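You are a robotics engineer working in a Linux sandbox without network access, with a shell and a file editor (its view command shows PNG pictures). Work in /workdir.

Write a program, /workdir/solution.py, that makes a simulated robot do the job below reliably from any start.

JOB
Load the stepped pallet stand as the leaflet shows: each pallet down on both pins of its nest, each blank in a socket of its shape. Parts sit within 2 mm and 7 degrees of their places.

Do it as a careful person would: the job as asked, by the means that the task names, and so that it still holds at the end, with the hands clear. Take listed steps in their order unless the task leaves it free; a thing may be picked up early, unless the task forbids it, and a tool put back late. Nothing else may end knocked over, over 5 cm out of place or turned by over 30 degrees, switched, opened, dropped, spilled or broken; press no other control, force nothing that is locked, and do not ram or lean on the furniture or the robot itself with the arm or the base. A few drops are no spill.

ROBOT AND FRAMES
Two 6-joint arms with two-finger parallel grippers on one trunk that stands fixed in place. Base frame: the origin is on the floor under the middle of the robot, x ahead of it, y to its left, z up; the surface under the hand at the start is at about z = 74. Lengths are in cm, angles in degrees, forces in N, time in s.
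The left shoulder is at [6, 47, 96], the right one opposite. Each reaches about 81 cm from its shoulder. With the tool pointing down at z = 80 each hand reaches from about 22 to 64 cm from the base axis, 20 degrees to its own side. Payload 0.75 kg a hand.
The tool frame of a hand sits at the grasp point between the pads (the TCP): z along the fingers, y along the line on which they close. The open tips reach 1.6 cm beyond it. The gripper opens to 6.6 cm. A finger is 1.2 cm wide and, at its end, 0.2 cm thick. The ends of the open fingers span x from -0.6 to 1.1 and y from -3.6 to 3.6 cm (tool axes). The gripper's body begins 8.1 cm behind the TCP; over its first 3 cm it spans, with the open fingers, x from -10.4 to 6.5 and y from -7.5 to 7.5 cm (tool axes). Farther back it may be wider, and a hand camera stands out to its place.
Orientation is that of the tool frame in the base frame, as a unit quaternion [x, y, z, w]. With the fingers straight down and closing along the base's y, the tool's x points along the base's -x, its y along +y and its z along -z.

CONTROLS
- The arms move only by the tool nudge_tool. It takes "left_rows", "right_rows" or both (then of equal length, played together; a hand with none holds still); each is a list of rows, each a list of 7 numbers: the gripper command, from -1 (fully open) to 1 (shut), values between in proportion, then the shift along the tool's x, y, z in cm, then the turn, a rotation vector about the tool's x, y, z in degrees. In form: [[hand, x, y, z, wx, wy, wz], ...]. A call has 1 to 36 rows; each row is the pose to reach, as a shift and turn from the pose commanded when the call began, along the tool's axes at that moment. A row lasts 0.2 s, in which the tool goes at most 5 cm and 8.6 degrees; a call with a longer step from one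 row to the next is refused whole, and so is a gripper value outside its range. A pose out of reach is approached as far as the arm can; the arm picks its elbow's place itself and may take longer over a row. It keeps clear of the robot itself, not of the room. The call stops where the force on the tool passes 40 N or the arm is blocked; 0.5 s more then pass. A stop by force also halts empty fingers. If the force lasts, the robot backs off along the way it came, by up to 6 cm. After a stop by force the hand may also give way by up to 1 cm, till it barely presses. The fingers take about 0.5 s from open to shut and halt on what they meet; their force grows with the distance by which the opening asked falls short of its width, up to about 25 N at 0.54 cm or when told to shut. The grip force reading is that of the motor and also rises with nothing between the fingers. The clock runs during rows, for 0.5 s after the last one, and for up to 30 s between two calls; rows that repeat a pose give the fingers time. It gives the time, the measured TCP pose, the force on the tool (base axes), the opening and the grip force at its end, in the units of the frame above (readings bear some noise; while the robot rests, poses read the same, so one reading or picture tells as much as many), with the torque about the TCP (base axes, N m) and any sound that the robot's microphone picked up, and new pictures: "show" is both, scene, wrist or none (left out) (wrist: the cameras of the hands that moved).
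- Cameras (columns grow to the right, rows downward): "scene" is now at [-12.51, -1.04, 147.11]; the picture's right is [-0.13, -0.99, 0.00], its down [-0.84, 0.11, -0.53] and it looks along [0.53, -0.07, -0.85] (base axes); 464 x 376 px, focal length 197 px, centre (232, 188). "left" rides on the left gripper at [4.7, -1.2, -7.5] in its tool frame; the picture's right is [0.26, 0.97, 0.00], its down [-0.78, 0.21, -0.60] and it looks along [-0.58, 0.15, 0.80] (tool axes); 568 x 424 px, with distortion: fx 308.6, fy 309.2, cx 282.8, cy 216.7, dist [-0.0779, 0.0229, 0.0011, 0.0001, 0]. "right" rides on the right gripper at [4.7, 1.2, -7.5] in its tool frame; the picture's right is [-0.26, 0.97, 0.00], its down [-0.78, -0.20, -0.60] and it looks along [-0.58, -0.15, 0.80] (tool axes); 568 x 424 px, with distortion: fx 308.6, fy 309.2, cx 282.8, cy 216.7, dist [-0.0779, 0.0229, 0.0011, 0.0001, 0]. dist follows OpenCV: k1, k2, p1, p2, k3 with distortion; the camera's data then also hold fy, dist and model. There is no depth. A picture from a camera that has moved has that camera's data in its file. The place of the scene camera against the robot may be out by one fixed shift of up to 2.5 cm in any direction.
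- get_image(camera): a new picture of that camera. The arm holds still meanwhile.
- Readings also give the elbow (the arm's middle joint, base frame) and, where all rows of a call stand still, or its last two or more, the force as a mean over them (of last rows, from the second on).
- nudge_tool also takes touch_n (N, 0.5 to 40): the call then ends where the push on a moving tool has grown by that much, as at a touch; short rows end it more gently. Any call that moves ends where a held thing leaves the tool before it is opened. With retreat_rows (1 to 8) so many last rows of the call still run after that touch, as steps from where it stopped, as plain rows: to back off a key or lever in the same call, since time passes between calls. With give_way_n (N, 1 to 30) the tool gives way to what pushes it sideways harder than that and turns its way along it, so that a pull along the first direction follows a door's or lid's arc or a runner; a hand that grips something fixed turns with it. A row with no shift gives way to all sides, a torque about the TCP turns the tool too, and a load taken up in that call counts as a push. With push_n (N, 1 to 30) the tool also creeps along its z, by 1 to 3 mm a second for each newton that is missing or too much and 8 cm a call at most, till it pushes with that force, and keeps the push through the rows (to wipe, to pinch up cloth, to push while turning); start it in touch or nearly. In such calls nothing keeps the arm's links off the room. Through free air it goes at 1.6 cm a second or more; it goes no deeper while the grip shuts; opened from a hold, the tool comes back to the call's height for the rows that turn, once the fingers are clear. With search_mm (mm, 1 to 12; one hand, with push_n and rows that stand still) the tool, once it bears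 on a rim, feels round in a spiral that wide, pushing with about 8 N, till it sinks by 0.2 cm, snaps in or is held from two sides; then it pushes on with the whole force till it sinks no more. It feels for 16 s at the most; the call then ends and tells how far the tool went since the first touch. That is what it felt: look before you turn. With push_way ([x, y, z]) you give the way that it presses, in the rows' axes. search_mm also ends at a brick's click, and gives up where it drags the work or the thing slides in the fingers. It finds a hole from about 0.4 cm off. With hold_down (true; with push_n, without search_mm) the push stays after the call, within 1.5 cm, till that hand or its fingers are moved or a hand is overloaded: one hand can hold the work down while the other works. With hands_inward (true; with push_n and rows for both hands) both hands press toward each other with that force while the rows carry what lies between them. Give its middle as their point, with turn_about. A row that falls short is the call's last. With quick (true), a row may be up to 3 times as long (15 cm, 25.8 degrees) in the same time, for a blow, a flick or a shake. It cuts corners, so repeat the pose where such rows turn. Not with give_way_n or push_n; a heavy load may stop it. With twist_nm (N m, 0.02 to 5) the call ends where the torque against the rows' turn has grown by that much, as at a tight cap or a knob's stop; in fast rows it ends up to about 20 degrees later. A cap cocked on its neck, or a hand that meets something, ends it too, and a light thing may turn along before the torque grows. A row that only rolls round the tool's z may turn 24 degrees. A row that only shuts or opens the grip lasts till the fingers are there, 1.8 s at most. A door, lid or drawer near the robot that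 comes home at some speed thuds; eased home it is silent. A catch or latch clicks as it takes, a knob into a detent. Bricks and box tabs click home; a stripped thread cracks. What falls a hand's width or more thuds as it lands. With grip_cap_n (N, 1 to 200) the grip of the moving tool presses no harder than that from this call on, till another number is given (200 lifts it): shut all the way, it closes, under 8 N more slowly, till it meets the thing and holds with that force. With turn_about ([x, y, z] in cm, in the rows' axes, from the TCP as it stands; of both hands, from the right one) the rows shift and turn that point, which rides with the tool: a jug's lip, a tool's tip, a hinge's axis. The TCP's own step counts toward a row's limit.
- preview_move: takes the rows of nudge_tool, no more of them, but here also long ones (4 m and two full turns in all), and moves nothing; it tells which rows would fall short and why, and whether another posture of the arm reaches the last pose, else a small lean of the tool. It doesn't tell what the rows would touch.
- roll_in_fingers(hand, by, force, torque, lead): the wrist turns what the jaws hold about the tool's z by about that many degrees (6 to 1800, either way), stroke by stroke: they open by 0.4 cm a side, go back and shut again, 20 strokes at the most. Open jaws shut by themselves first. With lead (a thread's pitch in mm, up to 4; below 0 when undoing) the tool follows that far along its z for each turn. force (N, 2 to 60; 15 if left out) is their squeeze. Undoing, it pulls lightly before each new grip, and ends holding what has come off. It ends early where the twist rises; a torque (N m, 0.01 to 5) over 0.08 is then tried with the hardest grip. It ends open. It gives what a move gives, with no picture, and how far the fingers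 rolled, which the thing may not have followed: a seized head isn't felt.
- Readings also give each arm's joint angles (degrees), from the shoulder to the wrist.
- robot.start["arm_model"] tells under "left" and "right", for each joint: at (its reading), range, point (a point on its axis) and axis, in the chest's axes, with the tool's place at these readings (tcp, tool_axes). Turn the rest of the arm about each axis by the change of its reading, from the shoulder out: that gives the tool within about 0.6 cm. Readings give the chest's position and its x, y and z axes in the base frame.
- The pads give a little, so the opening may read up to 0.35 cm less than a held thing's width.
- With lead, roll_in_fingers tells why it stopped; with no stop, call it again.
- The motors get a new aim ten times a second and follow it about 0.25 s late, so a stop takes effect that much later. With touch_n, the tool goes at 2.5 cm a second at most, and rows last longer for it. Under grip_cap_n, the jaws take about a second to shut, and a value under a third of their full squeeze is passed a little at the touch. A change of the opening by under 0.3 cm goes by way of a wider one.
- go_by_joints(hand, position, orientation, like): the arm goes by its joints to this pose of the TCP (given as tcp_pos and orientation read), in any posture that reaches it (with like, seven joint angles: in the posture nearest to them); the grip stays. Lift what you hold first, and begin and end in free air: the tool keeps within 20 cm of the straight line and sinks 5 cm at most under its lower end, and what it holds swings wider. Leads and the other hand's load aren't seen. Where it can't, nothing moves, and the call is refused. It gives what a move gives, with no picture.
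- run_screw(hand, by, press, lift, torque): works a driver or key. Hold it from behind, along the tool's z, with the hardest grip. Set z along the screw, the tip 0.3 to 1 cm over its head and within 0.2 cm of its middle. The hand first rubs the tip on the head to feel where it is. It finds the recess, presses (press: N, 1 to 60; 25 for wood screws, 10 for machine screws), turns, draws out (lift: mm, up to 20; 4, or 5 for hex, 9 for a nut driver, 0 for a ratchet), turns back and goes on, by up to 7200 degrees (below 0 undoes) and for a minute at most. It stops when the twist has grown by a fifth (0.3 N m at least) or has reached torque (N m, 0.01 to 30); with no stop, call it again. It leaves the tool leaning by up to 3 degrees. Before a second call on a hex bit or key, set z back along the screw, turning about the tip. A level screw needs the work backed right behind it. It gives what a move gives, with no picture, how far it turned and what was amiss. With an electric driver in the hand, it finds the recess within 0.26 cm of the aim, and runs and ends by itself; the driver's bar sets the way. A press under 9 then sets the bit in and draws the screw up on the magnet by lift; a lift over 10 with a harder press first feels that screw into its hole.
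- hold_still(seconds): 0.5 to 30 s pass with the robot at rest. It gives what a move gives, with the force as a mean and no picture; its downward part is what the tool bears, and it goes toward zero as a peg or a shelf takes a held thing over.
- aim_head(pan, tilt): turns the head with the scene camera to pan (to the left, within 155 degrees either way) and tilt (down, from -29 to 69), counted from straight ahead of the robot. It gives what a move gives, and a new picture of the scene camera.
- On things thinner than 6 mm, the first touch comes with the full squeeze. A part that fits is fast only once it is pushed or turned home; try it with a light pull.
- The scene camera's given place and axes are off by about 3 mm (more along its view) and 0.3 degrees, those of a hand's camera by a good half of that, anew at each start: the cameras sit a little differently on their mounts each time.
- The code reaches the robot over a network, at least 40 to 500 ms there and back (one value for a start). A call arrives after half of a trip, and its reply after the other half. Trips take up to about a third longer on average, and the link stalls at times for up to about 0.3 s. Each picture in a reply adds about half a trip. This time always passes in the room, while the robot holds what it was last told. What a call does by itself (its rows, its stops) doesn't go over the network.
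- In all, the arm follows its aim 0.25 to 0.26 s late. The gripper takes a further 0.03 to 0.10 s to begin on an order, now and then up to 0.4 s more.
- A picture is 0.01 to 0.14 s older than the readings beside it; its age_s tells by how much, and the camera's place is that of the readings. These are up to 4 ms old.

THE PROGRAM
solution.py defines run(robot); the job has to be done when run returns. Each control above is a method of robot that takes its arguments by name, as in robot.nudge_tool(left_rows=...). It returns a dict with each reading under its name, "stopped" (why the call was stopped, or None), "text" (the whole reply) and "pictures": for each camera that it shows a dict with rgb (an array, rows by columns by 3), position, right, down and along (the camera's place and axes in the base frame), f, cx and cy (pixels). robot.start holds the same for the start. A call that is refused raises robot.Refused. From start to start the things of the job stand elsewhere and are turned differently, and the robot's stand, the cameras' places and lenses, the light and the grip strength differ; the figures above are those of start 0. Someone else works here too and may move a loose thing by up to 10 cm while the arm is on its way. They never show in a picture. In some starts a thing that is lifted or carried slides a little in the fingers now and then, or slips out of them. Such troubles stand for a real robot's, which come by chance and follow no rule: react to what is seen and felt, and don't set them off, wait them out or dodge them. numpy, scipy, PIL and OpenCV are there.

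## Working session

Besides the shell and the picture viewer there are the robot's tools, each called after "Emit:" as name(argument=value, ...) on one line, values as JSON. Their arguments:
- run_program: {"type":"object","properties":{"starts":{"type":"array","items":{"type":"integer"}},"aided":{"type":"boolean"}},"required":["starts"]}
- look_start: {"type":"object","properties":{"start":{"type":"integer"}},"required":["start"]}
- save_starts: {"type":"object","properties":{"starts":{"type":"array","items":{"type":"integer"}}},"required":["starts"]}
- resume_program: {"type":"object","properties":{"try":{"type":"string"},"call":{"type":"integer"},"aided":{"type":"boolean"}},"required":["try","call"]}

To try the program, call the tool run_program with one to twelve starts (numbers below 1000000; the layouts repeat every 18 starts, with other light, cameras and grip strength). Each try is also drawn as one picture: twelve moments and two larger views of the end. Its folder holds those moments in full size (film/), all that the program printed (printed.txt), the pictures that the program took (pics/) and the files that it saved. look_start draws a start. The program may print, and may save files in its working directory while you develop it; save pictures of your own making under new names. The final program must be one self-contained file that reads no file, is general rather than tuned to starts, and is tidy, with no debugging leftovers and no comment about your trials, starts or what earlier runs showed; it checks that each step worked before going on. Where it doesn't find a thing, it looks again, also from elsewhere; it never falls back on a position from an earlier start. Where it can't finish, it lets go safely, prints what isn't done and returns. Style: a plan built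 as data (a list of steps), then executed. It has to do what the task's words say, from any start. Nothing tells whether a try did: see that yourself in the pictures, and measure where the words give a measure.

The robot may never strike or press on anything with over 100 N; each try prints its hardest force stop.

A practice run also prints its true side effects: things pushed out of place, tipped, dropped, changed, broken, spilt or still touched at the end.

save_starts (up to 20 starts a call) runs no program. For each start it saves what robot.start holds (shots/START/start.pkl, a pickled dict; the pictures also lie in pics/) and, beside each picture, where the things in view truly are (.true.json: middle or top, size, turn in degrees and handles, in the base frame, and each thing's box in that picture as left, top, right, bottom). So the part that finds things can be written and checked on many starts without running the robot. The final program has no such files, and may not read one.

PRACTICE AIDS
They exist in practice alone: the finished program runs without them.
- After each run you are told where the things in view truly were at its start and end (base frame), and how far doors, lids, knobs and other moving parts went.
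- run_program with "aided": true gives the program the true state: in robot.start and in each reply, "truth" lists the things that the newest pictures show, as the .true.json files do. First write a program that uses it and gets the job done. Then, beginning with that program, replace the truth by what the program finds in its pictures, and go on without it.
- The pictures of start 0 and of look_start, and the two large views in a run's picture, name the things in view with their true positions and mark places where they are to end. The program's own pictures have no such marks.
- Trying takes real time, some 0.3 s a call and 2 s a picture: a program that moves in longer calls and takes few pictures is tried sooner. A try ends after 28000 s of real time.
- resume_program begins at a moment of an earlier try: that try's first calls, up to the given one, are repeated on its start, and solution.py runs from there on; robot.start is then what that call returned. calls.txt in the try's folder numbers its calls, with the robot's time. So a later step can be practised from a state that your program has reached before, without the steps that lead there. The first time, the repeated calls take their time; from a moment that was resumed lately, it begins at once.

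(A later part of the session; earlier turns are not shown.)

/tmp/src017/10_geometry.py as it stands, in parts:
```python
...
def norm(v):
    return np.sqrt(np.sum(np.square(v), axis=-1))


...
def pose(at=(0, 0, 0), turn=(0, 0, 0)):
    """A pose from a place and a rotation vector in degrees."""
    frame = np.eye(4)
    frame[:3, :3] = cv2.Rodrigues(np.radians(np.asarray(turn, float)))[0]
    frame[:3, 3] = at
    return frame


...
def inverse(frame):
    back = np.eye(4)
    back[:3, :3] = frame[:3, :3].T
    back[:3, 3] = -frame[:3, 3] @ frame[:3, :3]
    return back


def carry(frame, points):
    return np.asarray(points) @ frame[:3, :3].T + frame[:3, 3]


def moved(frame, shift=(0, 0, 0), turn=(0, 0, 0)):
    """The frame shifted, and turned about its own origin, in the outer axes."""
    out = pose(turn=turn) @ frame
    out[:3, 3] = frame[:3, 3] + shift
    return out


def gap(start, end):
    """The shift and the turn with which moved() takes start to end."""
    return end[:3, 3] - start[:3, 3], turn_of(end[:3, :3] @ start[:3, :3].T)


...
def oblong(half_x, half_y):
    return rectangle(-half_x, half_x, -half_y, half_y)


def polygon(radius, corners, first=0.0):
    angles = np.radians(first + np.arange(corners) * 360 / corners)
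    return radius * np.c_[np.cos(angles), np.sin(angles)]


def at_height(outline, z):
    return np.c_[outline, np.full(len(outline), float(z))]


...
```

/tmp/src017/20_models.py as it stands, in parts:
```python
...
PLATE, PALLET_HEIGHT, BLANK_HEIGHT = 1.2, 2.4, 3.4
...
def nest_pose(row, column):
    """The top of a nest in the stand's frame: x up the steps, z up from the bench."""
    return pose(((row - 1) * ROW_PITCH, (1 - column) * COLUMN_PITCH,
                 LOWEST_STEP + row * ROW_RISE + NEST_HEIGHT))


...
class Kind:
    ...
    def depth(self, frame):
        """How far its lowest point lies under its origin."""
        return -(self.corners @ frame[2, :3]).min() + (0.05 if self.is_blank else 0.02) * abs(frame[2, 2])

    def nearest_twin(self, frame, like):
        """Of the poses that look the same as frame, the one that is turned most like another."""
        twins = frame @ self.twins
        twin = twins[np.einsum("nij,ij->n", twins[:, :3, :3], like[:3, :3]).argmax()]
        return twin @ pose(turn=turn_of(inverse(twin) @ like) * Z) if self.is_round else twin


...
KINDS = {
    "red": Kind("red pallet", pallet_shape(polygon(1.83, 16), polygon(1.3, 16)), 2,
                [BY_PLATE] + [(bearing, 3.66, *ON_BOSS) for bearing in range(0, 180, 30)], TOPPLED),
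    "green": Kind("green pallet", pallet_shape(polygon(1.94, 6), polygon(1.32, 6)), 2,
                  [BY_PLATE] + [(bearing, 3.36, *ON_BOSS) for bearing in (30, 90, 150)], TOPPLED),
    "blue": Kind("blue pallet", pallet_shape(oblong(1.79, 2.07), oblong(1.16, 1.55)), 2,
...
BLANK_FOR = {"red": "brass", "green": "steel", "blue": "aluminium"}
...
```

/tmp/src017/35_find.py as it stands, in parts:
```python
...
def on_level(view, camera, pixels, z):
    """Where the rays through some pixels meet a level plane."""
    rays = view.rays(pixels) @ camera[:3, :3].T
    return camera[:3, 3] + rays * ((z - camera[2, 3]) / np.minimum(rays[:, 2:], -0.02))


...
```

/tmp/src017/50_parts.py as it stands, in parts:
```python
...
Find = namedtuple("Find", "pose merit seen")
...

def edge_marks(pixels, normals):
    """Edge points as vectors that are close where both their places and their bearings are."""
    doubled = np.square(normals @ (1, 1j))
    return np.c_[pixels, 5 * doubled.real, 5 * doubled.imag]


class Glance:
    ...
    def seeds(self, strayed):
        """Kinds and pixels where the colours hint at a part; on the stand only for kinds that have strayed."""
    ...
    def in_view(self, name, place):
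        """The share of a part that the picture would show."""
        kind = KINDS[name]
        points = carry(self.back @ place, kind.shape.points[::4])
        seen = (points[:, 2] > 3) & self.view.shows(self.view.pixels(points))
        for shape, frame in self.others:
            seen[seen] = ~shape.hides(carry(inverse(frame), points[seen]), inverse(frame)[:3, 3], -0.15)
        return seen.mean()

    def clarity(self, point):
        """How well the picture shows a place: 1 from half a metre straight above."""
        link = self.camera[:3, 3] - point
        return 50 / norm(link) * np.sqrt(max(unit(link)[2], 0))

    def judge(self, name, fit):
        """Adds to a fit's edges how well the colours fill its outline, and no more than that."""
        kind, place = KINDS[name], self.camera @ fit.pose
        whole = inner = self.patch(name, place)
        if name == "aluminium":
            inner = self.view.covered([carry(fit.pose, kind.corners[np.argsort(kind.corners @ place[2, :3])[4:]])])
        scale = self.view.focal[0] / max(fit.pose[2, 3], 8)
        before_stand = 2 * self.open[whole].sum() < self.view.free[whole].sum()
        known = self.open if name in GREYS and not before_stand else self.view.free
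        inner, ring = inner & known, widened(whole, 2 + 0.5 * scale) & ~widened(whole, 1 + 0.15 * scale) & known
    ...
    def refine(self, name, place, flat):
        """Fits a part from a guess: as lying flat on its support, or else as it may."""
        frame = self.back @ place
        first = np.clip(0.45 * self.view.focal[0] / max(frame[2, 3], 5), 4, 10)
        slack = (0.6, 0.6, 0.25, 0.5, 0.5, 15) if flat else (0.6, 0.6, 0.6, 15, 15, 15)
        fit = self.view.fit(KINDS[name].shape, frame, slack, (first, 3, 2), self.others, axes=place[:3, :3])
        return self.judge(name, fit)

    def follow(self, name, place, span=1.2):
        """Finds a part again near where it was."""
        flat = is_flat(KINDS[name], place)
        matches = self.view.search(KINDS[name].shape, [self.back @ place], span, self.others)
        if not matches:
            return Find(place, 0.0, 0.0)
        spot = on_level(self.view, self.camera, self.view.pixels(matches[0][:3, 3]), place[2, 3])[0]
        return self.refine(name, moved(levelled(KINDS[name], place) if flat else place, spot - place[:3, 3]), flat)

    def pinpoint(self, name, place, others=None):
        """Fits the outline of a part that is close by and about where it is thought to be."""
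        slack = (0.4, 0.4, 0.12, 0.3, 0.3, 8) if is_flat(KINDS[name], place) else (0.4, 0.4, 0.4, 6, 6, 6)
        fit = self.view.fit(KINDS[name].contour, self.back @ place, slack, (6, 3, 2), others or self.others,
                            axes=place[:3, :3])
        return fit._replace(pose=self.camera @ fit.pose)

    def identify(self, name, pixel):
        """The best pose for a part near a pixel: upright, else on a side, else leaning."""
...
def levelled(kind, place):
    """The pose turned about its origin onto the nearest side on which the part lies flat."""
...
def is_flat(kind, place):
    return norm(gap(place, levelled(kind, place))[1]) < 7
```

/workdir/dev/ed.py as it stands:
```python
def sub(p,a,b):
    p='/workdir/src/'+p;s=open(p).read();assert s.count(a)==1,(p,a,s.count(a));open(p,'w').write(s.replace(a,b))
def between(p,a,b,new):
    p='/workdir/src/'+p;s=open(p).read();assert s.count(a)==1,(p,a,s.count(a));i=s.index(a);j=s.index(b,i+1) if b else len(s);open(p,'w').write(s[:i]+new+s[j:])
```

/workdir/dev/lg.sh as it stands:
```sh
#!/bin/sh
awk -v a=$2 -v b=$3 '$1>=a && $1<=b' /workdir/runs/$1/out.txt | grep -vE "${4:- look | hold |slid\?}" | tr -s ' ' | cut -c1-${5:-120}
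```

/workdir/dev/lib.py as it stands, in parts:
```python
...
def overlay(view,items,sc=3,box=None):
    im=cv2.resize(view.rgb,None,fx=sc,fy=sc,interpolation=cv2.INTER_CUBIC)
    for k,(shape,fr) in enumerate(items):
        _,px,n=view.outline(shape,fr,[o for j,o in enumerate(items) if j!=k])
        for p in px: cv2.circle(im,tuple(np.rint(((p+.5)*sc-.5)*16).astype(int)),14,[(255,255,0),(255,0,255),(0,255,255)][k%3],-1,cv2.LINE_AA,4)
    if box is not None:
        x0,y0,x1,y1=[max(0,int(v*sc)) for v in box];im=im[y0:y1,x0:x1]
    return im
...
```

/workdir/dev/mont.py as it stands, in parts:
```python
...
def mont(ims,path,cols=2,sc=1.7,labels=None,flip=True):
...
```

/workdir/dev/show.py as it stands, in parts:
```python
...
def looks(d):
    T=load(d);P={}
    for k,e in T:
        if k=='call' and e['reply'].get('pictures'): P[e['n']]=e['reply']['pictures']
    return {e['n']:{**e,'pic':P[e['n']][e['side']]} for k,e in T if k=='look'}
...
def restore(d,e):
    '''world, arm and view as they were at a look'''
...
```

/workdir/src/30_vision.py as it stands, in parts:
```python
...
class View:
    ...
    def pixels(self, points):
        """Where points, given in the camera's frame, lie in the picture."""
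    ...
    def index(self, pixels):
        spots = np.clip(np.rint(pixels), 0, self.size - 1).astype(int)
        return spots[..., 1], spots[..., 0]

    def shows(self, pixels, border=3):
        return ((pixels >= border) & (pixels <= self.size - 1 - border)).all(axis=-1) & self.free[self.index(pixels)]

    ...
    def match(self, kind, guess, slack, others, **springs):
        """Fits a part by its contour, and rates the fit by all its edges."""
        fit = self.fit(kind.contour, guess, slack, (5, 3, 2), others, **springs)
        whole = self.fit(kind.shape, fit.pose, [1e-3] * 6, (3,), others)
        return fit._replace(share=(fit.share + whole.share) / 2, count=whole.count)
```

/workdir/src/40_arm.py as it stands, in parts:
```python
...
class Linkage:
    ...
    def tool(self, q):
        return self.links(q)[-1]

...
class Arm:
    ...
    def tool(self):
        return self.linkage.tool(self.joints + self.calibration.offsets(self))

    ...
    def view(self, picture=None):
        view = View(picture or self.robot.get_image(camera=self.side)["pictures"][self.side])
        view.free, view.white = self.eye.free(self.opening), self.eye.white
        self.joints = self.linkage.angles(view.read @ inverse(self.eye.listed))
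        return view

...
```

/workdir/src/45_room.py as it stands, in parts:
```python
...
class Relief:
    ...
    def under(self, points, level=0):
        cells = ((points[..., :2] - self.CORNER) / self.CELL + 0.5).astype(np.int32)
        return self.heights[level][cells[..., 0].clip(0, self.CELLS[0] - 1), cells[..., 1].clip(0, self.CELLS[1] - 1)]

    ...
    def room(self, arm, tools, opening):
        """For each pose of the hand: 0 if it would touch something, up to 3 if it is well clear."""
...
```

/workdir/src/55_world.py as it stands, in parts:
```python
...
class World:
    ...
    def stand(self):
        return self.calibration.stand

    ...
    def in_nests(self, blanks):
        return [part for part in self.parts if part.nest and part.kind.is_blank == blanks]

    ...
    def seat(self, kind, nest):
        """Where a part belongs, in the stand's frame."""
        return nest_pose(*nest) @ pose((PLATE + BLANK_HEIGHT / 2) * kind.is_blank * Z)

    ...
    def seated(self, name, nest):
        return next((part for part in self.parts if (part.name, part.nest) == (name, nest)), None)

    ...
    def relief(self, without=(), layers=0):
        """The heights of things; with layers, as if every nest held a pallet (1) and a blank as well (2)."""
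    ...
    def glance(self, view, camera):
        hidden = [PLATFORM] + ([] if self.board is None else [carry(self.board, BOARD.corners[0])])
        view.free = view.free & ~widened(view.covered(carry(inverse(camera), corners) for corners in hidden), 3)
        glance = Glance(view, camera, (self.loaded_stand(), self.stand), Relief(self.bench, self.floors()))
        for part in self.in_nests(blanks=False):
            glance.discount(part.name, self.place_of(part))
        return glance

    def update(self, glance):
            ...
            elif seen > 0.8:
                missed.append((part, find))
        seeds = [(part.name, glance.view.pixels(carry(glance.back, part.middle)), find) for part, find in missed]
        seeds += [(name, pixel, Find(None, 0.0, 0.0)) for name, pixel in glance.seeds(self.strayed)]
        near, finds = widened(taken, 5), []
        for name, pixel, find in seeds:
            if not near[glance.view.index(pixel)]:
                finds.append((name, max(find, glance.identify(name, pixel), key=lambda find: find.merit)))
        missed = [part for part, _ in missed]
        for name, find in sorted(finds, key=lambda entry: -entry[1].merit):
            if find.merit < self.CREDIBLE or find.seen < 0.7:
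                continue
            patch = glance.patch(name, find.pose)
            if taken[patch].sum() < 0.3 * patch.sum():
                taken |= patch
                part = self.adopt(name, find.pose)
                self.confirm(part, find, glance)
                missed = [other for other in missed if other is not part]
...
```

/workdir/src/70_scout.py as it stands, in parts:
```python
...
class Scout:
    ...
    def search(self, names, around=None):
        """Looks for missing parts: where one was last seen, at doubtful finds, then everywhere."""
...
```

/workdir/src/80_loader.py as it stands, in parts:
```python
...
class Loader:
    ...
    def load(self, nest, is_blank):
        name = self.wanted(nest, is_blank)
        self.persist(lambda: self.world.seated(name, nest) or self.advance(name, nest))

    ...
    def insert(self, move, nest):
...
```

View /tmp/m.png

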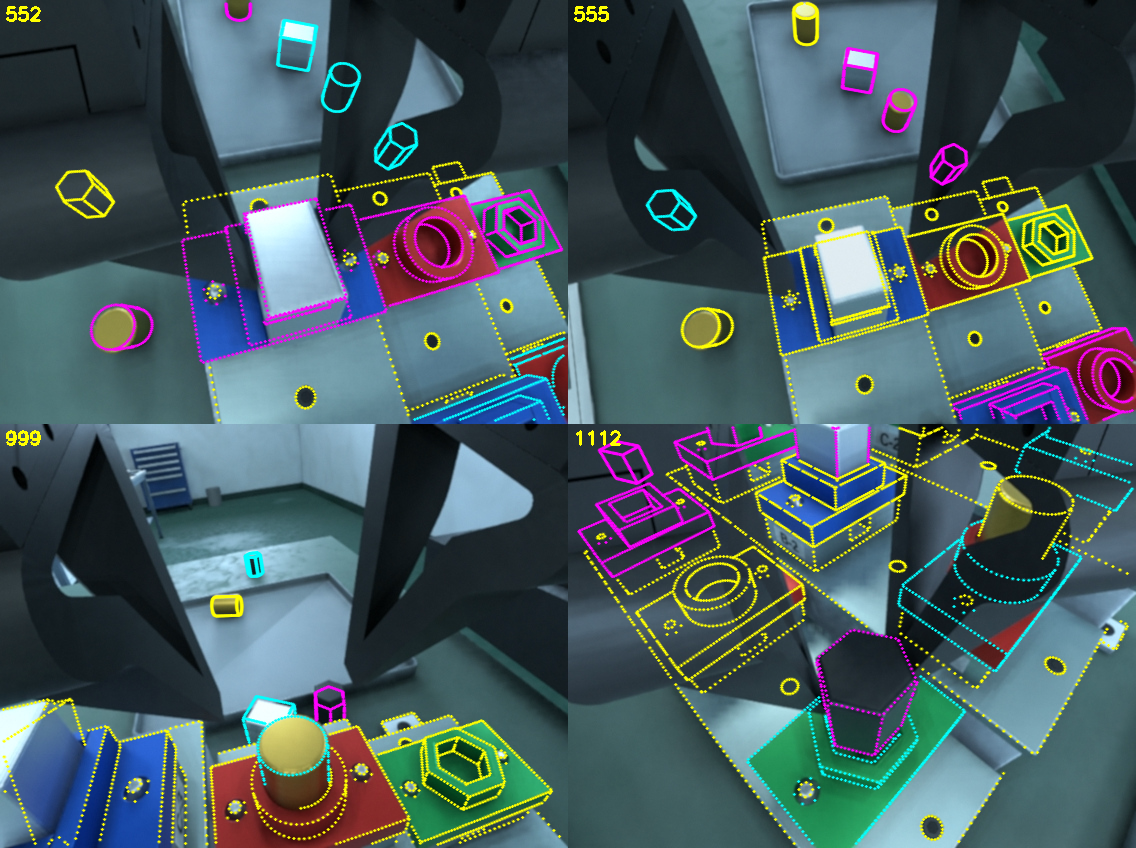

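```bash
cd /workdir; export OMP_NUM_THREADS=1 OPENBLAS_NUM_THREADS=1; F=" look | hold |slid|sight|SLID|WIGG"; dev/lg.sh 018_start0 329 672 "$F" 100; echo; dev/lg.sh 018_start17 311 590 "$F" 100; echo;  dev/lg.sh 018_start17 1065 1440 "$F" 100;  python3 dev/show.py 018_start0 332,336,340 3 .8;  cp /tmp/m.png /tmp/m1.png; python3 dev/show.py 018_start17 314,583,1068,318,587,1072 3 .8; python3 -c "
import cv2,numpy as np
cv2.imwrite('/tmp/m.png',np.vstack([cv2.imread('/tmp/m1.png'),cv2.imread('/tmp/m.png')]))"
```

```text
329 723 INJECTED aluminium (2, 2) [-0.55 -0.2 0. ] [-0.03 4.16 -0.05]
332 728 seated aluminium (2, 2) [ 0.14 -0.01 0.28 0.2 0.05 0.79] 0.21 0.55 104 0.02
332 728 TROUBLE the part does not sit right 
333 731 LOST aluminium [ 51.01 -44.72 88.01]
472 1199 PICK aluminium (2, 2) right [ 67.4 -44.55 75.77] cost 12.39 slop 0 width 3.00 opening 4.80 
475 1211 hover [-0.04 -0.02 0.03 0.4 0.1 0.28] 3.04 1.00
477 1214 close [-0.02 -0.01 0.01 -0.17 -0.2 -0.4 ] 0.93 145
479 1218 shut 2.91 [ 0.07 0.04 0.15 0.33 -0.3 0.05]
481 1220 PUT True [ 51.37 -44.58 86.58] cost 1.69 opening 4.80 lean 20.00
496 1254 entered 0.01
499 1263 down 0.65
500 1263 TROUBLE it is not clear how the part lies in the fingers 
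503 1268 PUT False [42. -8.5 75.78] cost 0.37 opening 4.80 lean 19.44
507 1283 lowered 0.09
510 1287 PICK aluminium (2, 2) right [ 69.42 -58.29 75.59] cost 13.27 slop 0 width 3.00 opening 4.80
512 1294 hover [0. 0. 0. 0. 0. 0.] 0.00 1.00
512 1294 TROUBLE the part is not where it was 
513 1299 LOST aluminium [ 69.42 -58.29 75.59]
651 1760 PICK aluminium (2, 2) right [ 66.23 -67.46 75.73] cost 12.29 slop 0 width 3.00 opening 4.80
653 1769 hover [-0.12 0.05 0.18 0.02 0.63 -0.02] 3.08 1.00
655 1773 close [-0.01 0.05 -0.19 0.38 0.39 0.06] 0.93 110
657 1778 shut 2.91 [ 0.14 -0.11 0.26 0.03 0.08 0.15]
659 1780 PUT True [ 51.38 -44.58 86.59] cost 1.69 opening 4.80 lean 20.00
670 1803 TROUBLE the right arm stopped (stopped in row 7 (right hand): the arm was blocked (hand on 

311 640 INJECTED aluminium (2, 2) [0.29 0.12 0. ] [ 0.14 11.72 -0.05]
314 644 seated aluminium (2, 2) [-0.21 -0.01 0.21 -0.02 -0.04 -1.17] 0.20 0.37 97 0.02
314 644 TROUBLE the part does not sit right 
315 646 LOST aluminium [ 56.33 -40.08 87.94]
453 1051 PICK aluminium (2, 2) right [ 43.88 -60.36 75.8 ] cost 11.32 slop 0 width 2.20 opening 4.00
455 1057 hover [ 0.22 -0.06 0.22 -0.13 -1.12 -0.7 ] 3.26 1.00
457 1060 close [-0.02 -0.01 0.01 0.21 0.15 0.1 ] 0.82 129
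459 1063 shut 2.11 [ 0.1 0.03 0.14 0.16 0.01 -0.07]
461 1065 PUT True [ 55.63 -40.23 86.52] cost 1.30 opening 4.00 lean 0.00
474 1089 entered 0.01
487 1108 entered 0.14
499 1131 entered -0.01
513 1155 entered 0.16
517 1167 TROUBLE the part does not go down into its seat 
520 1170 PUT False [ 45. -61. 76.1] cost 0.38 opening 4.00 lean 4.72
523 1178 lowered 0.28
526 1182 PICK aluminium (2, 2) right [ 45.14 -61.08 75.73] cost 12.31 slop 0 width 2.20 opening 4.00
528 1189 hover [ 0.01 -0.04 -0.15 1.1 -0.42 0.02] 2.57 1.00
530 1194 close [0.08 0.01 0.01 0.07 0.02 0.5 ] 0.62 129
532 1197 shut 2.14 [ 0.03 0.04 0.07 0.08 0.05 -0.22]
534 1199 PUT True [ 55.63 -40.23 86.52] cost 2.86 opening 4.00 lean 19.26
545 1220 entered 0.24
547 1225 down 0.12
563 1252 entered 0.46
564 1254 down 0.14
578 1280 entered 0.44
579 1282 down 0.14
583 1286 seated aluminium (2, 2) [ 0.03 -0. -0.11 -0.01 0.01 -0.54] 0.02 0.47 93 0.01
583 1286 TROUBLE the part does not sit right 
584 1289 LOST aluminium [ 55.82 -40.05 86.72]

1065 2355 INJECTED aluminium (0, 0) [-0.29 0.05 0. ] [ 0.12 11.54 4.29]
1068 2360 seated aluminium (0, 0) [ 0.07 -0. -0.07 -0.01 -0.01 0.35] 0.07 0.57 90 0.03
1068 2360 TROUBLE the part does not sit right 
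1069 2362 LOST aluminium [ 39.48 -20.07 81.43]
1322 3187 TROUBLE no aluminium block can be taken 
1431 3520 PICK aluminium (0, 0) right [ 27.95 -94.01 75.66] cost 11.31 slop 0 width 3.00 opening 4.8
1433 3527 hover [0. 0. 0. 0. 0. 0.] 0.00 1.00
1433 3527 TROUBLE the part is not where it was 
1434 3532 LOST aluminium [ 27.95 -94.01 75.66]
```

View /tmp/m.png

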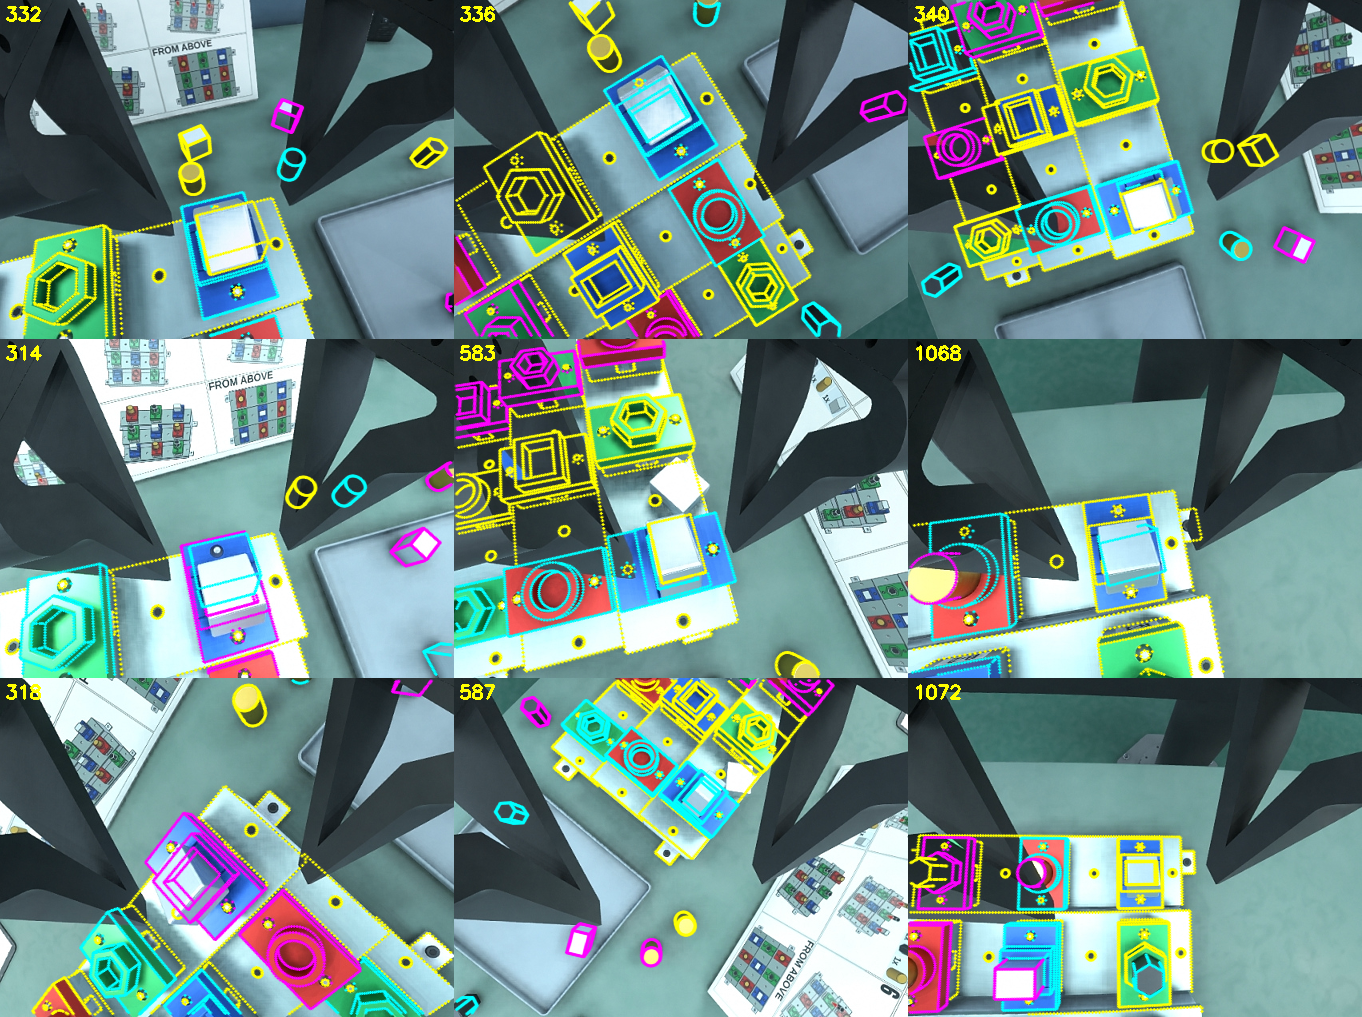

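```bash
cd /workdir; export OMP_NUM_THREADS=1 OPENBLAS_NUM_THREADS=1; cat > dev/lo.py <<'E'
from show import *
# pictures of blocks lodged in sockets
CASES=[('018_start0',332,470,(2,2)),('018_start17',314,452,(2,2)),('018_start17',583,640,(2,2)),('018_start17',1068,1200,(0,0)),('018_start4',555,678,(2,2)),('017_start34',332,731,(2,2)),('018_start0',964,1100,(2,2)),('018_start12',382,470,(2,2)),('018_start12',534,560,(1,1)),('018_start0',2208,2240,(0,0))]
if __name__=='__main__':
    out=[];LL={}
    for d,a,b,nest in CASES:
        d='runs/'+d;L=LL[d]=LL.get(d) or looks(d);S=[]
        for n in sorted(L):
            e=L[n]
            if n>a and e['load'] and '017' not in d: break
            if not a<=n<=b or e['load']: continue
            e={**e,'parts':[p for p in e['parts'] if not(p[0]=='aluminium' and norm(gap(p[1],e['stand']@nest_pose(*nest))[0])<6)]}
            W,arm,v=restore(d,e);p=carry(inverse(e['camera'])@e['stand']@nest_pose(*nest),at_height(oblong(1.5,1.5),4))
            if v.shows(v.pixels(p)).all() and (p[:,2]>3).all() and norm(p).max()<36: S.append(e)
        print(d,a,[e['n'] for e in S]);out.append((d,nest,S[:8]))
    pickle.dump(out,open('dev/lodged.pkl','wb'))
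E
python3 dev/lo.py; cat > dev/lo2.py <<'E'
from show import *
import time
ims=[];lab=[]
for d,nest,S in pickle.load(open('dev/lodged.pkl','rb')):
    print(d,nest)
    for e in (S+[None]*6)[:6]:
        if e is None: ims.append(np.zeros((200,200,3),np.uint8));lab.append('');continue
        W,a,v=restore(d,e);W.strayed={'aluminium'};g=W.glance(v,e['camera']);seat=W.stand@W.seat(KINDS['aluminium'],nest);px=v.pixels(carry(g.back,seat[:3,3]+.7*Z));s=v.focal[0]/carry(g.back,seat[:3,3])[2]
        sd=[p for n,p in g.seeds(W.strayed) if n=='aluminium' and norm(p-px)<2.5*s];t=time.time()
        f=max([g.identify('aluminium',p) for p in sd or [px]],key=lambda f:f.merit)
        print('  ',e['n'],len(sd),'%.2f %.2f'%(f.merit,f.seen),np.array(max(getattr(g,'terms',[(0,)]))[1:]),f.pose is not None and np.r_[gap(seat,KINDS['aluminium'].nearest_twin(f.pose,seat))].round(1),'%.1fs'%(time.time()-t))
        im=overlay(v,[(KINDS['aluminium'].shape,g.back@f.pose)] if f.pose is not None else [],sc=3);ims.append(cv2.resize(cv2.getRectSubPix(im,(int(21*s),)*2,tuple(px*3+1)),(200,200),interpolation=cv2.INTER_AREA));lab.append('%d %.2f'%(e['n'],f.merit))
mont(ims[:42],'/tmp/m.png',6,1,lab[:42])
E
python3 dev/lo2.py | tr -s ' ' | head -48
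```

```text
runs/018_start0 332 [332, 336, 340, 342, 386]
runs/018_start17 314 [314, 318, 366, 402, 433]
runs/018_start17 583 [583, 587, 591]
runs/018_start17 1068 [1068, 1072, 1074, 1083, 1098, 1129, 1163]
runs/018_start4 555 [555, 559, 565, 567, 603, 607, 619, 627, 649]
runs/017_start34 332 [332, 387, 389, 401, 447, 471, 489, 504, 540, 721, 725, 727, 729, 731]
runs/018_start0 964 [964, 968, 972, 982, 1018]
runs/018_start12 382 [382, 386, 392, 414, 416, 418]
runs/018_start12 534 [534, 538, 540, 544]
runs/018_start0 2208 [2212, 2214, 2218, 2234]
runs/018_start0 (2, 2)
 332 2 0.86 0.99 [0.6 0.96 0.28 0.42] [ -0.5 0.3 0.8 0.3 -0.6 -86.8] 2.0s
 336 2 1.13 0.87 [0.87 0.97 0.01 0.62] [ -0.1 -0. -0.1 1.9 -89.9 0.7] 2.0s
 340 2 0.52 1.00 [0.64 0.85 0.04 0.63] [ 0.1 0.6 1.6 69.3 68.7 68.1] 2.1s
 342 1 0.67 1.00 [0.63 0.92 0.21 0.43] [ -0.5 -1.1 1.2 0.1 0.1 -87.4] 1.0s
 386 2 0.03 0.97 [0.37 0.77 0.3 0.82] [ 0.8 2. 0.4 1.1 -0.5 89.7] 0.6s
runs/018_start17 (2, 2)
 314 2 0.21 1.00 [0.78 0.88 0.44 0.93] [-0.5 0. 0.9 0.5 90. 0.7] 0.7s
 318 2 0.71 0.93 [0.66 0.89 0.08 0.47] [ 0.2 -0.2 1.1 20.5 -20. 1.9] 2.1s
 366 2 0.92 0.99 [0.53 0.97 0.09 0.48] [-0.3 -0.6 1.1 -0.3 -0.2 -4.1] 1.3s
 402 2 0.80 0.96 [0.69 0.88 0.09 0.64] [-0.4 -0.7 1.2 0.4 -0.4 -0.2] 1.8s
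 433 0 0.00 0.00 [] False 0.0s
runs/018_start17 (2, 2)
 583 2 0.38 0.97 [0.49 0.82 0.5 0.43] [-0.1 0.5 0.8 -0.1 0. 4.5] 0.6s
 587 1 0.38 1.00 [0.69 0.9 0.47 0.74] [ 0. -0. 0.7 -0. 0.1 0.1] 0.3s
 591 2 1.12 0.93 [0.88 0.91 0.09 0.28] [ 0.1 -0.1 0.3 63.1 -2.3 1.8] 1.3s
runs/018_start17 (0, 0)
 1068 1 0.49 1.00 [0.78 0.82 0.16 0.96] [-0.2 -0.1 1.2 -0.1 0. 0.1] 1.1s
 1072 1 0.26 1.00 [0.77 0.88 0.48 0.91] [-0.2 -0.2 2.1 -0.4 -0.1 -0.4] 0.3s
 1074 1 0.25 1.00 [0.62 0.94 0.28 0.95] [ 0.2 -0. 0.5 0.2 90. 0.2] 0.3s
 1083 1 0.00 0.00 [0.4 0.81 0.44 0.73] False 0.3s
 1098 1 0.19 0.91 [0.59 0.8 0.43 0.69] [ 1.7 0.3 -0.2 -89.9 0.7 -0.3] 0.3s
 1129 1 0.41 1.00 [0.56 0.97 0.36 0.68] [ 0.2 -0.6 1.7 -69.2 68.9 -68.2] 1.2s
runs/018_start4 (2, 2)
 555 2 0.31 1.00 [0.55 0.67 0.02 0.82] [ 0.1 -0.9 1.1 -89.7 -0.1 0.3] 0.8s
 559 1 1.01 1.00 [0.85 0.95 0. 0.58] [ 0.2 -0.7 1. -0.4 -0.2 4.1] 1.1s
 565 2 0.27 1.00 [0.41 0.6 0.21 0.46] [ -0.1 -0.5 1. -89.6 3.7 -4.3] 0.6s
 567 2 0.05 0.84 [0.38 0.77 0.37 0.65] [ -0. 0.1 0.3 59.7 74.7 -59.4] 0.6s
 603 1 0.90 0.91 [0.75 0.94 0.3 0.2 ] [ -0.3 -0.1 0.6 -63.7 1.7 3.4] 1.1s
 607 2 1.22 0.82 [0.78 0.98 0. 0.24] [ 0.2 -0.2 0.4 -63. -0.4 -1. ] 1.3s
runs/017_start34 (2, 2)
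 332 2 0.55 1.00 [0.61 0.94 0.24 0.67] [ 0.2 0.1 0.7 5.4 89.7 -5.3] 2.2s
 387 1 1.05 0.90 [0.77 0.96 0.11 0.35] [-0.2 0.1 0.6 1.6 0.1 2.7] 1.1s
 389 1 0.70 0.91 [0.68 0.92 0.37 0.35] [-0.1 -0.4 0.9 -0.1 0.2 1.1] 1.1s
 401 1 0.00 0.00 [0.43 0.84 0.52 0.86] False 0.3s
 447 2 1.08 0.90 [0.91 0.92 0.11 0.35] [-0.1 0.1 0.6 1.5 0.1 2.7] 2.0s
 471 2 1.25 1.00 [0.67 0.94 0. 0.06] [ 0.1 2.1 2.1 -38. -18.9 85.3] 1.4s
runs/018_start0 (2, 2)
 964 2 0.23 1.00 [0.67 0.86 0.6 0.69] [ 0.3 0.2 1.9 -1. 1.3 89.7] 0.7s
 968 1 0.29 1.00 [0.7 0.85 0.21 0.97] [ -0.2 -0.7 1.1 -89.9 -1.9 -1.4] 0.3s
 972 1 0.29 0.97 [0.28 0.92 0.45 0.45] [ -0.5 -2. 0.8 0.3 0.1 -21.3] 0.4s
 982 1 0.66 0.93 [0.53 0.89 0.33 0.44] [ 0.2 0.5 0.6 -0. -0.1 -8.6] 1.1s
 1018 2 1.07 0.97 [0.89 0.96 0.01 0.47] [ 0. -0.1 0.2 63.2 2. -1.7] 2.6s
runs/018_start12 (2, 2)
 382 1 1.29 1.00 [0.86 0.95 0.21 0.31] [-0.2 0.2 1.3 2. 0.7 16.4] 1.2s
 386 1 1.71 1.00 [0.84 0.97 0. 0.1 ] [-0.1 0.1 1.3 1. 0.6 15.3] 0.1s
 392 2 1.48 1.00 [0.74 0.95 0.07 0.13] [-0.2 0. 1.1 0.7 1. 15.9] 0.7s
 414 2 1.53 1.00 [0.79 0.94 0.19 0.02] [-0.2 0.1 1.2 1.3 0.6 17.3] 0.7s
```

View /tmp/m.png

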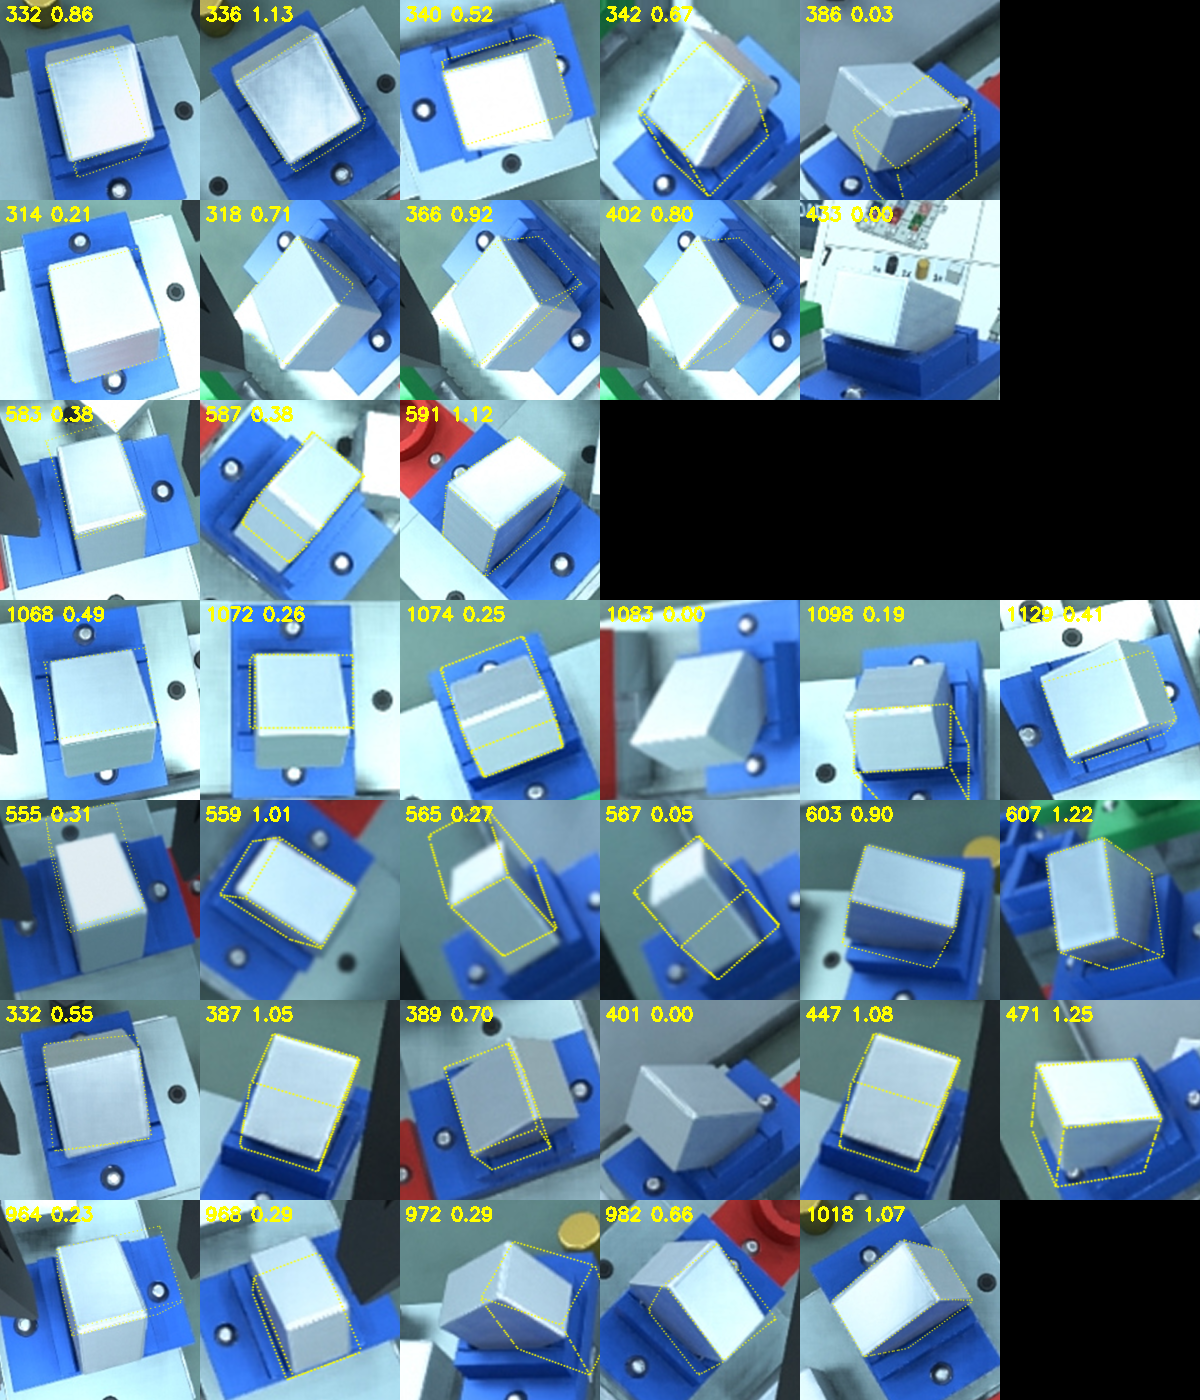

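```bash
cd /workdir; export OMP_NUM_THREADS=1 OPENBLAS_NUM_THREADS=1; dev/lg.sh 018_start4 1098 1118 " look " 170; grep -h "blocked" runs/018_start*/out.txt | cut -c1-190; cat > /tmp/t.py <<'E'
import sys;sys.path.insert(0,'/workdir/dev')
from show import *
L=looks('runs/018_start5')
for n in sorted(L):
    if n<80 and n%3==0: print(n,[p[1][:2,3].round(1).tolist() for p in L[n]['parts'] if p[0]=='blue'])
d='runs/018_start4';L=looks(d);W,a,v=restore(d,L[1112]);rel=W.relief()
for e in [e for k,e in load(d) if k=='call' and e['n'] in(1113,1114)]:
    print(e['n'],len(e['args']['right_rows']),np.array(e['args']['right_rows'])[[0,-1]],e['reply']['right_wrist_force'],e['reply']['right_tcp_pos'])
print(rel.room(a,a.tool[None],2.2))
E
python3 /tmp/t.py | tail -16
```

```text
1098 2684 seated steel (1, 0) [ 0.04 -0.01 -0.08 -0.05 0.02 -0.41] 0.02 0.89 76 0.08
1098 2684 STEP seat the blank of nest A-3
1098 2684 PICK steel (0, 2) right [ 32.73 -49.91 74.63] cost 13.89 slop 0 width 2.20 opening 4.00 lean 0.17
1100 2689 hover [ 0.37 0.76 -0.23 -0.08 0.23 -6.49] 1.33 1.00
1102 2694 close [ 0.17 0.04 0.16 -0.15 -0.02 4.92] 0.53 106
1104 2698 shut 2.13 [ 0.1 -0.12 0.12 0.27 -0.07 0.2 ]
1106 2700 hold 0.40 101 [ 0.07 -0.08 -0.09 -0.41 -0.04 -0.03] 2.13
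1106 2700 slid? 0.40 0.61 101 109 [ 0.58 -0.08 -0.88 -1.19 0.96 -0.33]
1106 2700 PUT True [ 29.32 -40.4 80.5 ] cost 0.30 opening 4.00 lean 0.00
1108 2704 hold 0.35 97 [ 0.04 -0.06 -0.04 -0.12 -0.18 -0.1 ] 2.13
1108 2704 SLID 0.35 0.79 97 104 [ 0.56 -0.04 -0.82 -0.4 0.54 -0.88]
1108 2704 sight [ 0.2 0.65 -4.25] [ 0.36 -0.54 -0.88] [9.3, 1.8, -6.3]
1110 2707 hold 0.80 102 [ 0.6 -0.04 -0.88 -0.06 0.45 -0.77] 2.13
1110 2707 slid? 0.80 0.78 102 104 [ 0.58 -0.04 -0.84 -0.29 1.11 -0.48]
1110 2707 sight [ 0.14 0.09 -2.12] [ 0.33 -0.15 0.51] [1.4, -0.7, 4.3]
1112 2710 hold 0.81 101 [ 0.6 -0.04 -0.87 -0.06 0.59 -0.79] 2.13
1112 2710 slid? 0.81 0.81 101 104 [ 0.57 -0.05 -0.82 -0.27 1.42 -0.49]
1112 2710 sight [-0. -0. -1.65] [ 0.2 0.25 -0.2 ] [1.4, 0.3, 4.7]
1113 2713 entered 0.71
1114 2715 TROUBLE the right arm stopped (stopped in row 5 (right hand): the force on the tool passed its limit at 42 N (the readings are from after the stop); the command
1117 2719 hold 0.81 101 [ 0.6 -0.03 -0.87 -0.11 0.21 -1.15] 2.13
1117 2719 slid? 0.81 0.77 101 104 [ 0.57 -0.04 -0.83 -0.54 0.96 -1.13]
1117 2719 PUT False [ 56.5 -54. 75.69] cost 0.32 opening 4.00 lean 0.13
670 1803 TROUBLE the right arm stopped (stopped in row 7 (right hand): the arm was blocked (hand on something outside); the commanded pose is now the measured one) 
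694 1851 TROUBLE the right arm stopped (stopped in row 16 (right hand): the arm was blocked (hand on something outside); the commanded pose is now the measured one) 
1609 4597 TROUBLE the right arm stopped (stopped in row 7 (right hand): the arm was blocked (hand on something outside); the commanded pose is now the measured one) 
844 2076 TROUBLE the right arm stopped (stopped in row 4 (right hand): the arm was blocked; the commanded pose is now the measured one) 
0 []
3 []
12 []
18 [[48.7, -16.0], [40.4, -9.9], [26.7, 0.0]]
24 [[48.8, -15.8], [40.4, -9.9], [26.7, 0.0]]
30 [[48.9, -15.7], [40.6, -9.8], [26.7, 0.0]]
39 [[48.9, -15.7], [40.6, -9.8], [26.7, 0.4]]
72 [[48.9, -15.7], [26.8, 0.3], [51.8, -52.4]]
78 [[48.9, -15.7], [26.8, 0.3], [51.8, -51.7]]
1113 7 [[ 1.    0.02 -0.02  0.16  0.02  0.01  0.24]
 [ 1.    0.13 -0.07  1.12  0.15  0.13  0.37]] [3.6, -0.2, 11.1] [29.74, -39.0, 81.66]
1114 5 [[ 1.    0.02 -0.01  0.15  0.02  0.02  0.02]
 [ 1.    0.08 -0.05  0.73  0.11  0.1   0.1 ]] [-0.9, 0.0, 3.3] [29.75, -39.01, 81.66]
[3]
```

```bash
cd /workdir/dev; export OMP_NUM_THREADS=1 OPENBLAS_NUM_THREADS=1; rm -rf /tmp/src018; cp -r ../src /tmp/src018; python3 - <<'E'
from ed import *
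sub('50_parts.py','''

def edge_marks(''','''# How a blank may come to rest in a socket, counted from its seat.
LODGED = np.array([np.eye(4)] + [pose(0.4 * Z + 0.014 * tilt * way, tilt * np.cross(Z, way))
                                 for tilt in (14, 26) for way in at_height(polygon(1, 12), 0)])


def edge_marks(''')
between('50_parts.py','''        flat = is_flat(KINDS[name], place)
        matches''','    def pinpoint(','''        kind = KINDS[name]
        matches = self.view.search(kind.shape, [self.back @ place], span, self.others)
        if not matches:
            return Find(place, 0.0, 0.0)
        flat, rest = is_flat(kind, place), self.support.under(place[:3, 3]) + kind.depth(place)
        height = rest if flat and abs(rest - place[2, 3]) < 0.8 else place[2, 3]
        spot = on_level(self.view, self.camera, self.view.pixels(matches[0][:3, 3]), height)[0]
        return self.refine(name, moved(levelled(kind, place) if flat else place, spot - place[:3, 3]), flat)

    def in_socket(self, name, seat):
        """The best pose for a blank that is down in a socket or stuck in its mouth."""
        kind, frame = KINDS[name], self.back @ seat
        mouth = self.view.pixels(carry(frame, at_height(polygon(0.6, 8), PALLET_HEIGHT - PLATE - BLANK_HEIGHT / 2)))
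        if not self.view.shows(mouth).all() or self.painted[self.view.index(mouth)].mean() > 0.6:
            return Find(seat, 0.0, 0.0)
        guesses = [frame] + self.view.search(kind.shape, frame @ LODGED, 0.3, self.others)[:5]
        fit = max((self.view.match(kind, guess, (0.1, 0.1, 0.1, 2, 2, 2), self.others) for guess in guesses),
                  key=lambda fit: fit.share)
        return Find(self.camera @ fit.pose, 2.2 * fit.share - 0.1, min(fit.count / 70, 1))

''')
sub('55_world.py','''        missed = [part for part, _ in missed]
''','''        for pallet in self.in_nests(blanks=False):
            name = BLANK_FOR[pallet.name]
            if not self.seated(name, pallet.nest):
                finds.append((name, glance.in_socket(name, self.stand @ self.seat(KINDS[name], pallet.nest))))
        missed = [part for part, _ in missed]
''')
E
cat > lo3.py <<'E'
from show import *
import time
ims=[];lab=[]
for d,nest,S in pickle.load(open('dev/lodged.pkl','rb')):
    print(d,nest)
    for e in (S+[None]*6)[:6]:
        if e is None: ims.append(np.zeros((160,160,3),np.uint8));lab.append('');continue
        W,a,v=restore(d,e);g=W.glance(v,e['camera']);seat=W.stand@W.seat(KINDS['aluminium'],nest);px=v.pixels(carry(g.back,seat[:3,3]+.7*Z));s=v.focal[0]/carry(g.back,seat[:3,3])[2]
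        f=g.in_socket('aluminium',seat)
        print('  ',e['n'],'%.2f %.2f'%(f.merit,f.seen),np.r_[gap(seat,KINDS['aluminium'].nearest_twin(f.pose,seat))].round(1),'follow %.2f'%g.follow('aluminium',f.pose).merit)
        im=overlay(v,[(KINDS['aluminium'].shape,g.back@f.pose)],sc=3);ims.append(cv2.resize(cv2.getRectSubPix(im,(int(21*s),)*2,tuple(px*3+1)),(160,160),interpolation=cv2.INTER_AREA));lab.append('%d %.2f'%(e['n'],f.merit))
mont(ims[:42],'/tmp/m.png',6,1,lab[:42])
E
cd ..; python3 dev/lo3.py | tr -s ' '
```

```text
runs/018_start0 (2, 2)
 332 1.58 1.00 [-0.1 -0. 0.3 0.5 13.6 0.6] follow 0.90
 336 1.42 1.00 [ 0.2 -0. 0.6 1.7 12.5 0.1] follow -0.10
 340 1.33 1.00 [ -0.2 0. 0.4 -10.2 12.3 -1.7] follow 0.10
 342 0.81 1.00 [ 0.2 -0. 0. -0.2 1.1 0.1] follow 0.37
 386 0.55 1.00 [ 0.4 0.4 0.1 -12.4 -6.8 3.2] follow 0.52
runs/018_start17 (2, 2)
 314 1.51 1.00 [ 0.1 0. 0.4 0.6 -13.6 0.2] follow 0.01
 318 1.21 1.00 [ 0.1 -0. 0.6 12.6 -10. 2.5] follow 0.96
 366 1.14 1.00 [ 0.1 0. 0.5 12.6 -6.8 0.5] follow 0.81
 402 1.16 1.00 [ 0.1 -0.1 0.6 12.4 -10.3 2.6] follow 0.98
 433 0.00 0.00 [0. 0. 0. 0. 0. 0.] follow 0.00
runs/018_start17 (2, 2)
 583 1.67 1.00 [ 0. -0.1 0.4 -30.1 -0.1 -0.2] follow 0.95
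 587 1.81 1.00 [ -0. -0.1 0.3 -25.9 0.7 0.3] follow 0.86
 591 1.35 1.00 [ 0.1 -0.2 0.6 -27.5 5.8 -0.4] follow 1.26
runs/018_start17 (0, 0)
 1068 1.48 1.00 [-0.1 0.2 0.5 9.3 -7.2 -1. ] follow 0.46
 1072 1.42 1.00 [ 0.5 -0. 0.4 3.5 28.7 1. ] follow 0.10
 1074 1.45 1.00 [-0.2 -0. 0.2 -0.1 -1.7 0.3] follow 0.20
 1083 0.78 1.00 [ 0. 0.4 0.4 -11.7 -12.3 2.6] follow 0.43
 1098 0.94 1.00 [-0.3 0.4 -0. -0.2 -0.3 0.3] follow 0.27
 1129 1.22 1.00 [-0. 0.1 0.4 13.7 1.4 1.2] follow -0.08
runs/018_start4 (2, 2)
 555 1.38 1.00 [-0. 0. 0.4 30.3 2.2 -1.8] follow 1.13
 559 1.69 1.00 [-0.2 -0.2 0.4 11.2 7.8 3.7] follow 1.01
 565 1.47 1.00 [ 0. 0.1 0.2 24.8 -0.5 -2.3] follow 1.63
 567 1.44 1.00 [ 0. 0.1 0.2 24.9 -1.6 -1.9] follow 1.59
 603 1.16 1.00 [-0.2 -0.1 0.4 27.3 -0. 0.5] follow 0.96
 607 1.33 1.00 [ 0.3 -0.2 0.5 26.3 0.7 0.3] follow 1.37
runs/017_start34 (2, 2)
 332 1.53 1.00 [-0.2 0. 0.4 0.3 13.2 0.2] follow 0.04
 387 1.70 1.00 [0.3 0.1 0.1 3.4 0.9 2.8] follow 1.25
 389 1.39 1.00 [-0.3 -0.1 0.4 11.3 5.4 -0.5] follow 0.58
 401 0.54 1.00 [ 0.2 0.4 0.4 -24.4 0.7 0.7] follow 0.04
 447 1.69 1.00 [ 0.3 0.1 0.2 2.5 26.8 3.2] follow 1.36
 471 0.64 1.00 [ 0.3 0.3 0.4 -11.7 27.3 -6.1] follow 1.46
runs/018_start0 (2, 2)
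 964 1.59 1.00 [ -0. -0.2 0.5 -27.1 -1.9 0.3] follow 1.10
 968 1.75 1.00 [ 0. -0.1 0.3 -25.7 -1.1 2. ] follow 1.44
 972 1.29 1.00 [ -0.1 -0.3 0.4 -21.1 -4. 6.8] follow 1.50
 982 1.33 1.00 [ 0.2 0. 0.3 -18.7 -2.6 -3.1] follow 1.38
 1018 1.34 1.00 [ -0.1 0.1 0.3 -15.9 1.9 2.7] follow 1.18
runs/018_start12 (2, 2)
 382 0.77 1.00 [ -0.3 0.4 0.3 -13.4 7. -2.2] follow -0.49
 386 0.90 1.00 [-0.1 -0.2 0.6 22.6 15.4 1.3] follow 1.63
 392 0.82 1.00 [-0.2 -0.3 0.7 7.6 14.3 -0.1] follow 1.05
 414 1.16 1.00 [ 0.3 0.4 0.5 -2.8 13.7 10.4] follow 1.52
 416 0.96 1.00 [ -0.1 0.3 0.4 -13. -12. 2.5] follow 1.01
 418 0.82 1.00 [ -0. -0.2 0.3 -15.2 1.5 3.2] follow 0.89
runs/018_start12 (1, 1)
 534 0.75 1.00 [ 0.2 -0.3 0.3 14.2 1. -0.4] follow -0.65
 538 0.88 1.00 [-0.1 -0.3 0.4 21.8 12.5 -1. ] follow 0.01
 540 0.96 1.00 [ -0.7 0.1 0.6 -26.6 -15.1 -8. ] follow 1.06
 544 0.63 1.00 [ -0.1 -0. 0.2 -24. 14.4 -1.7] follow 0.26
runs/018_start0 (0, 0)
 2212 0.95 1.00 [ -0.4 0.1 0.5 -31.3 0.9 -4.2] follow 0.23
 2214 0.84 1.00 [ 0.2 -0.2 0.4 26.3 -0.6 1.5] follow 0.78
 2218 1.06 1.00 [ 0.6 0. 0.2 -15.2 26.9 -6.1] follow 1.24
 2234 0.95 1.00 [ 0.4 -0.5 0.4 0.8 13.6 -3.8] follow 0.06
```

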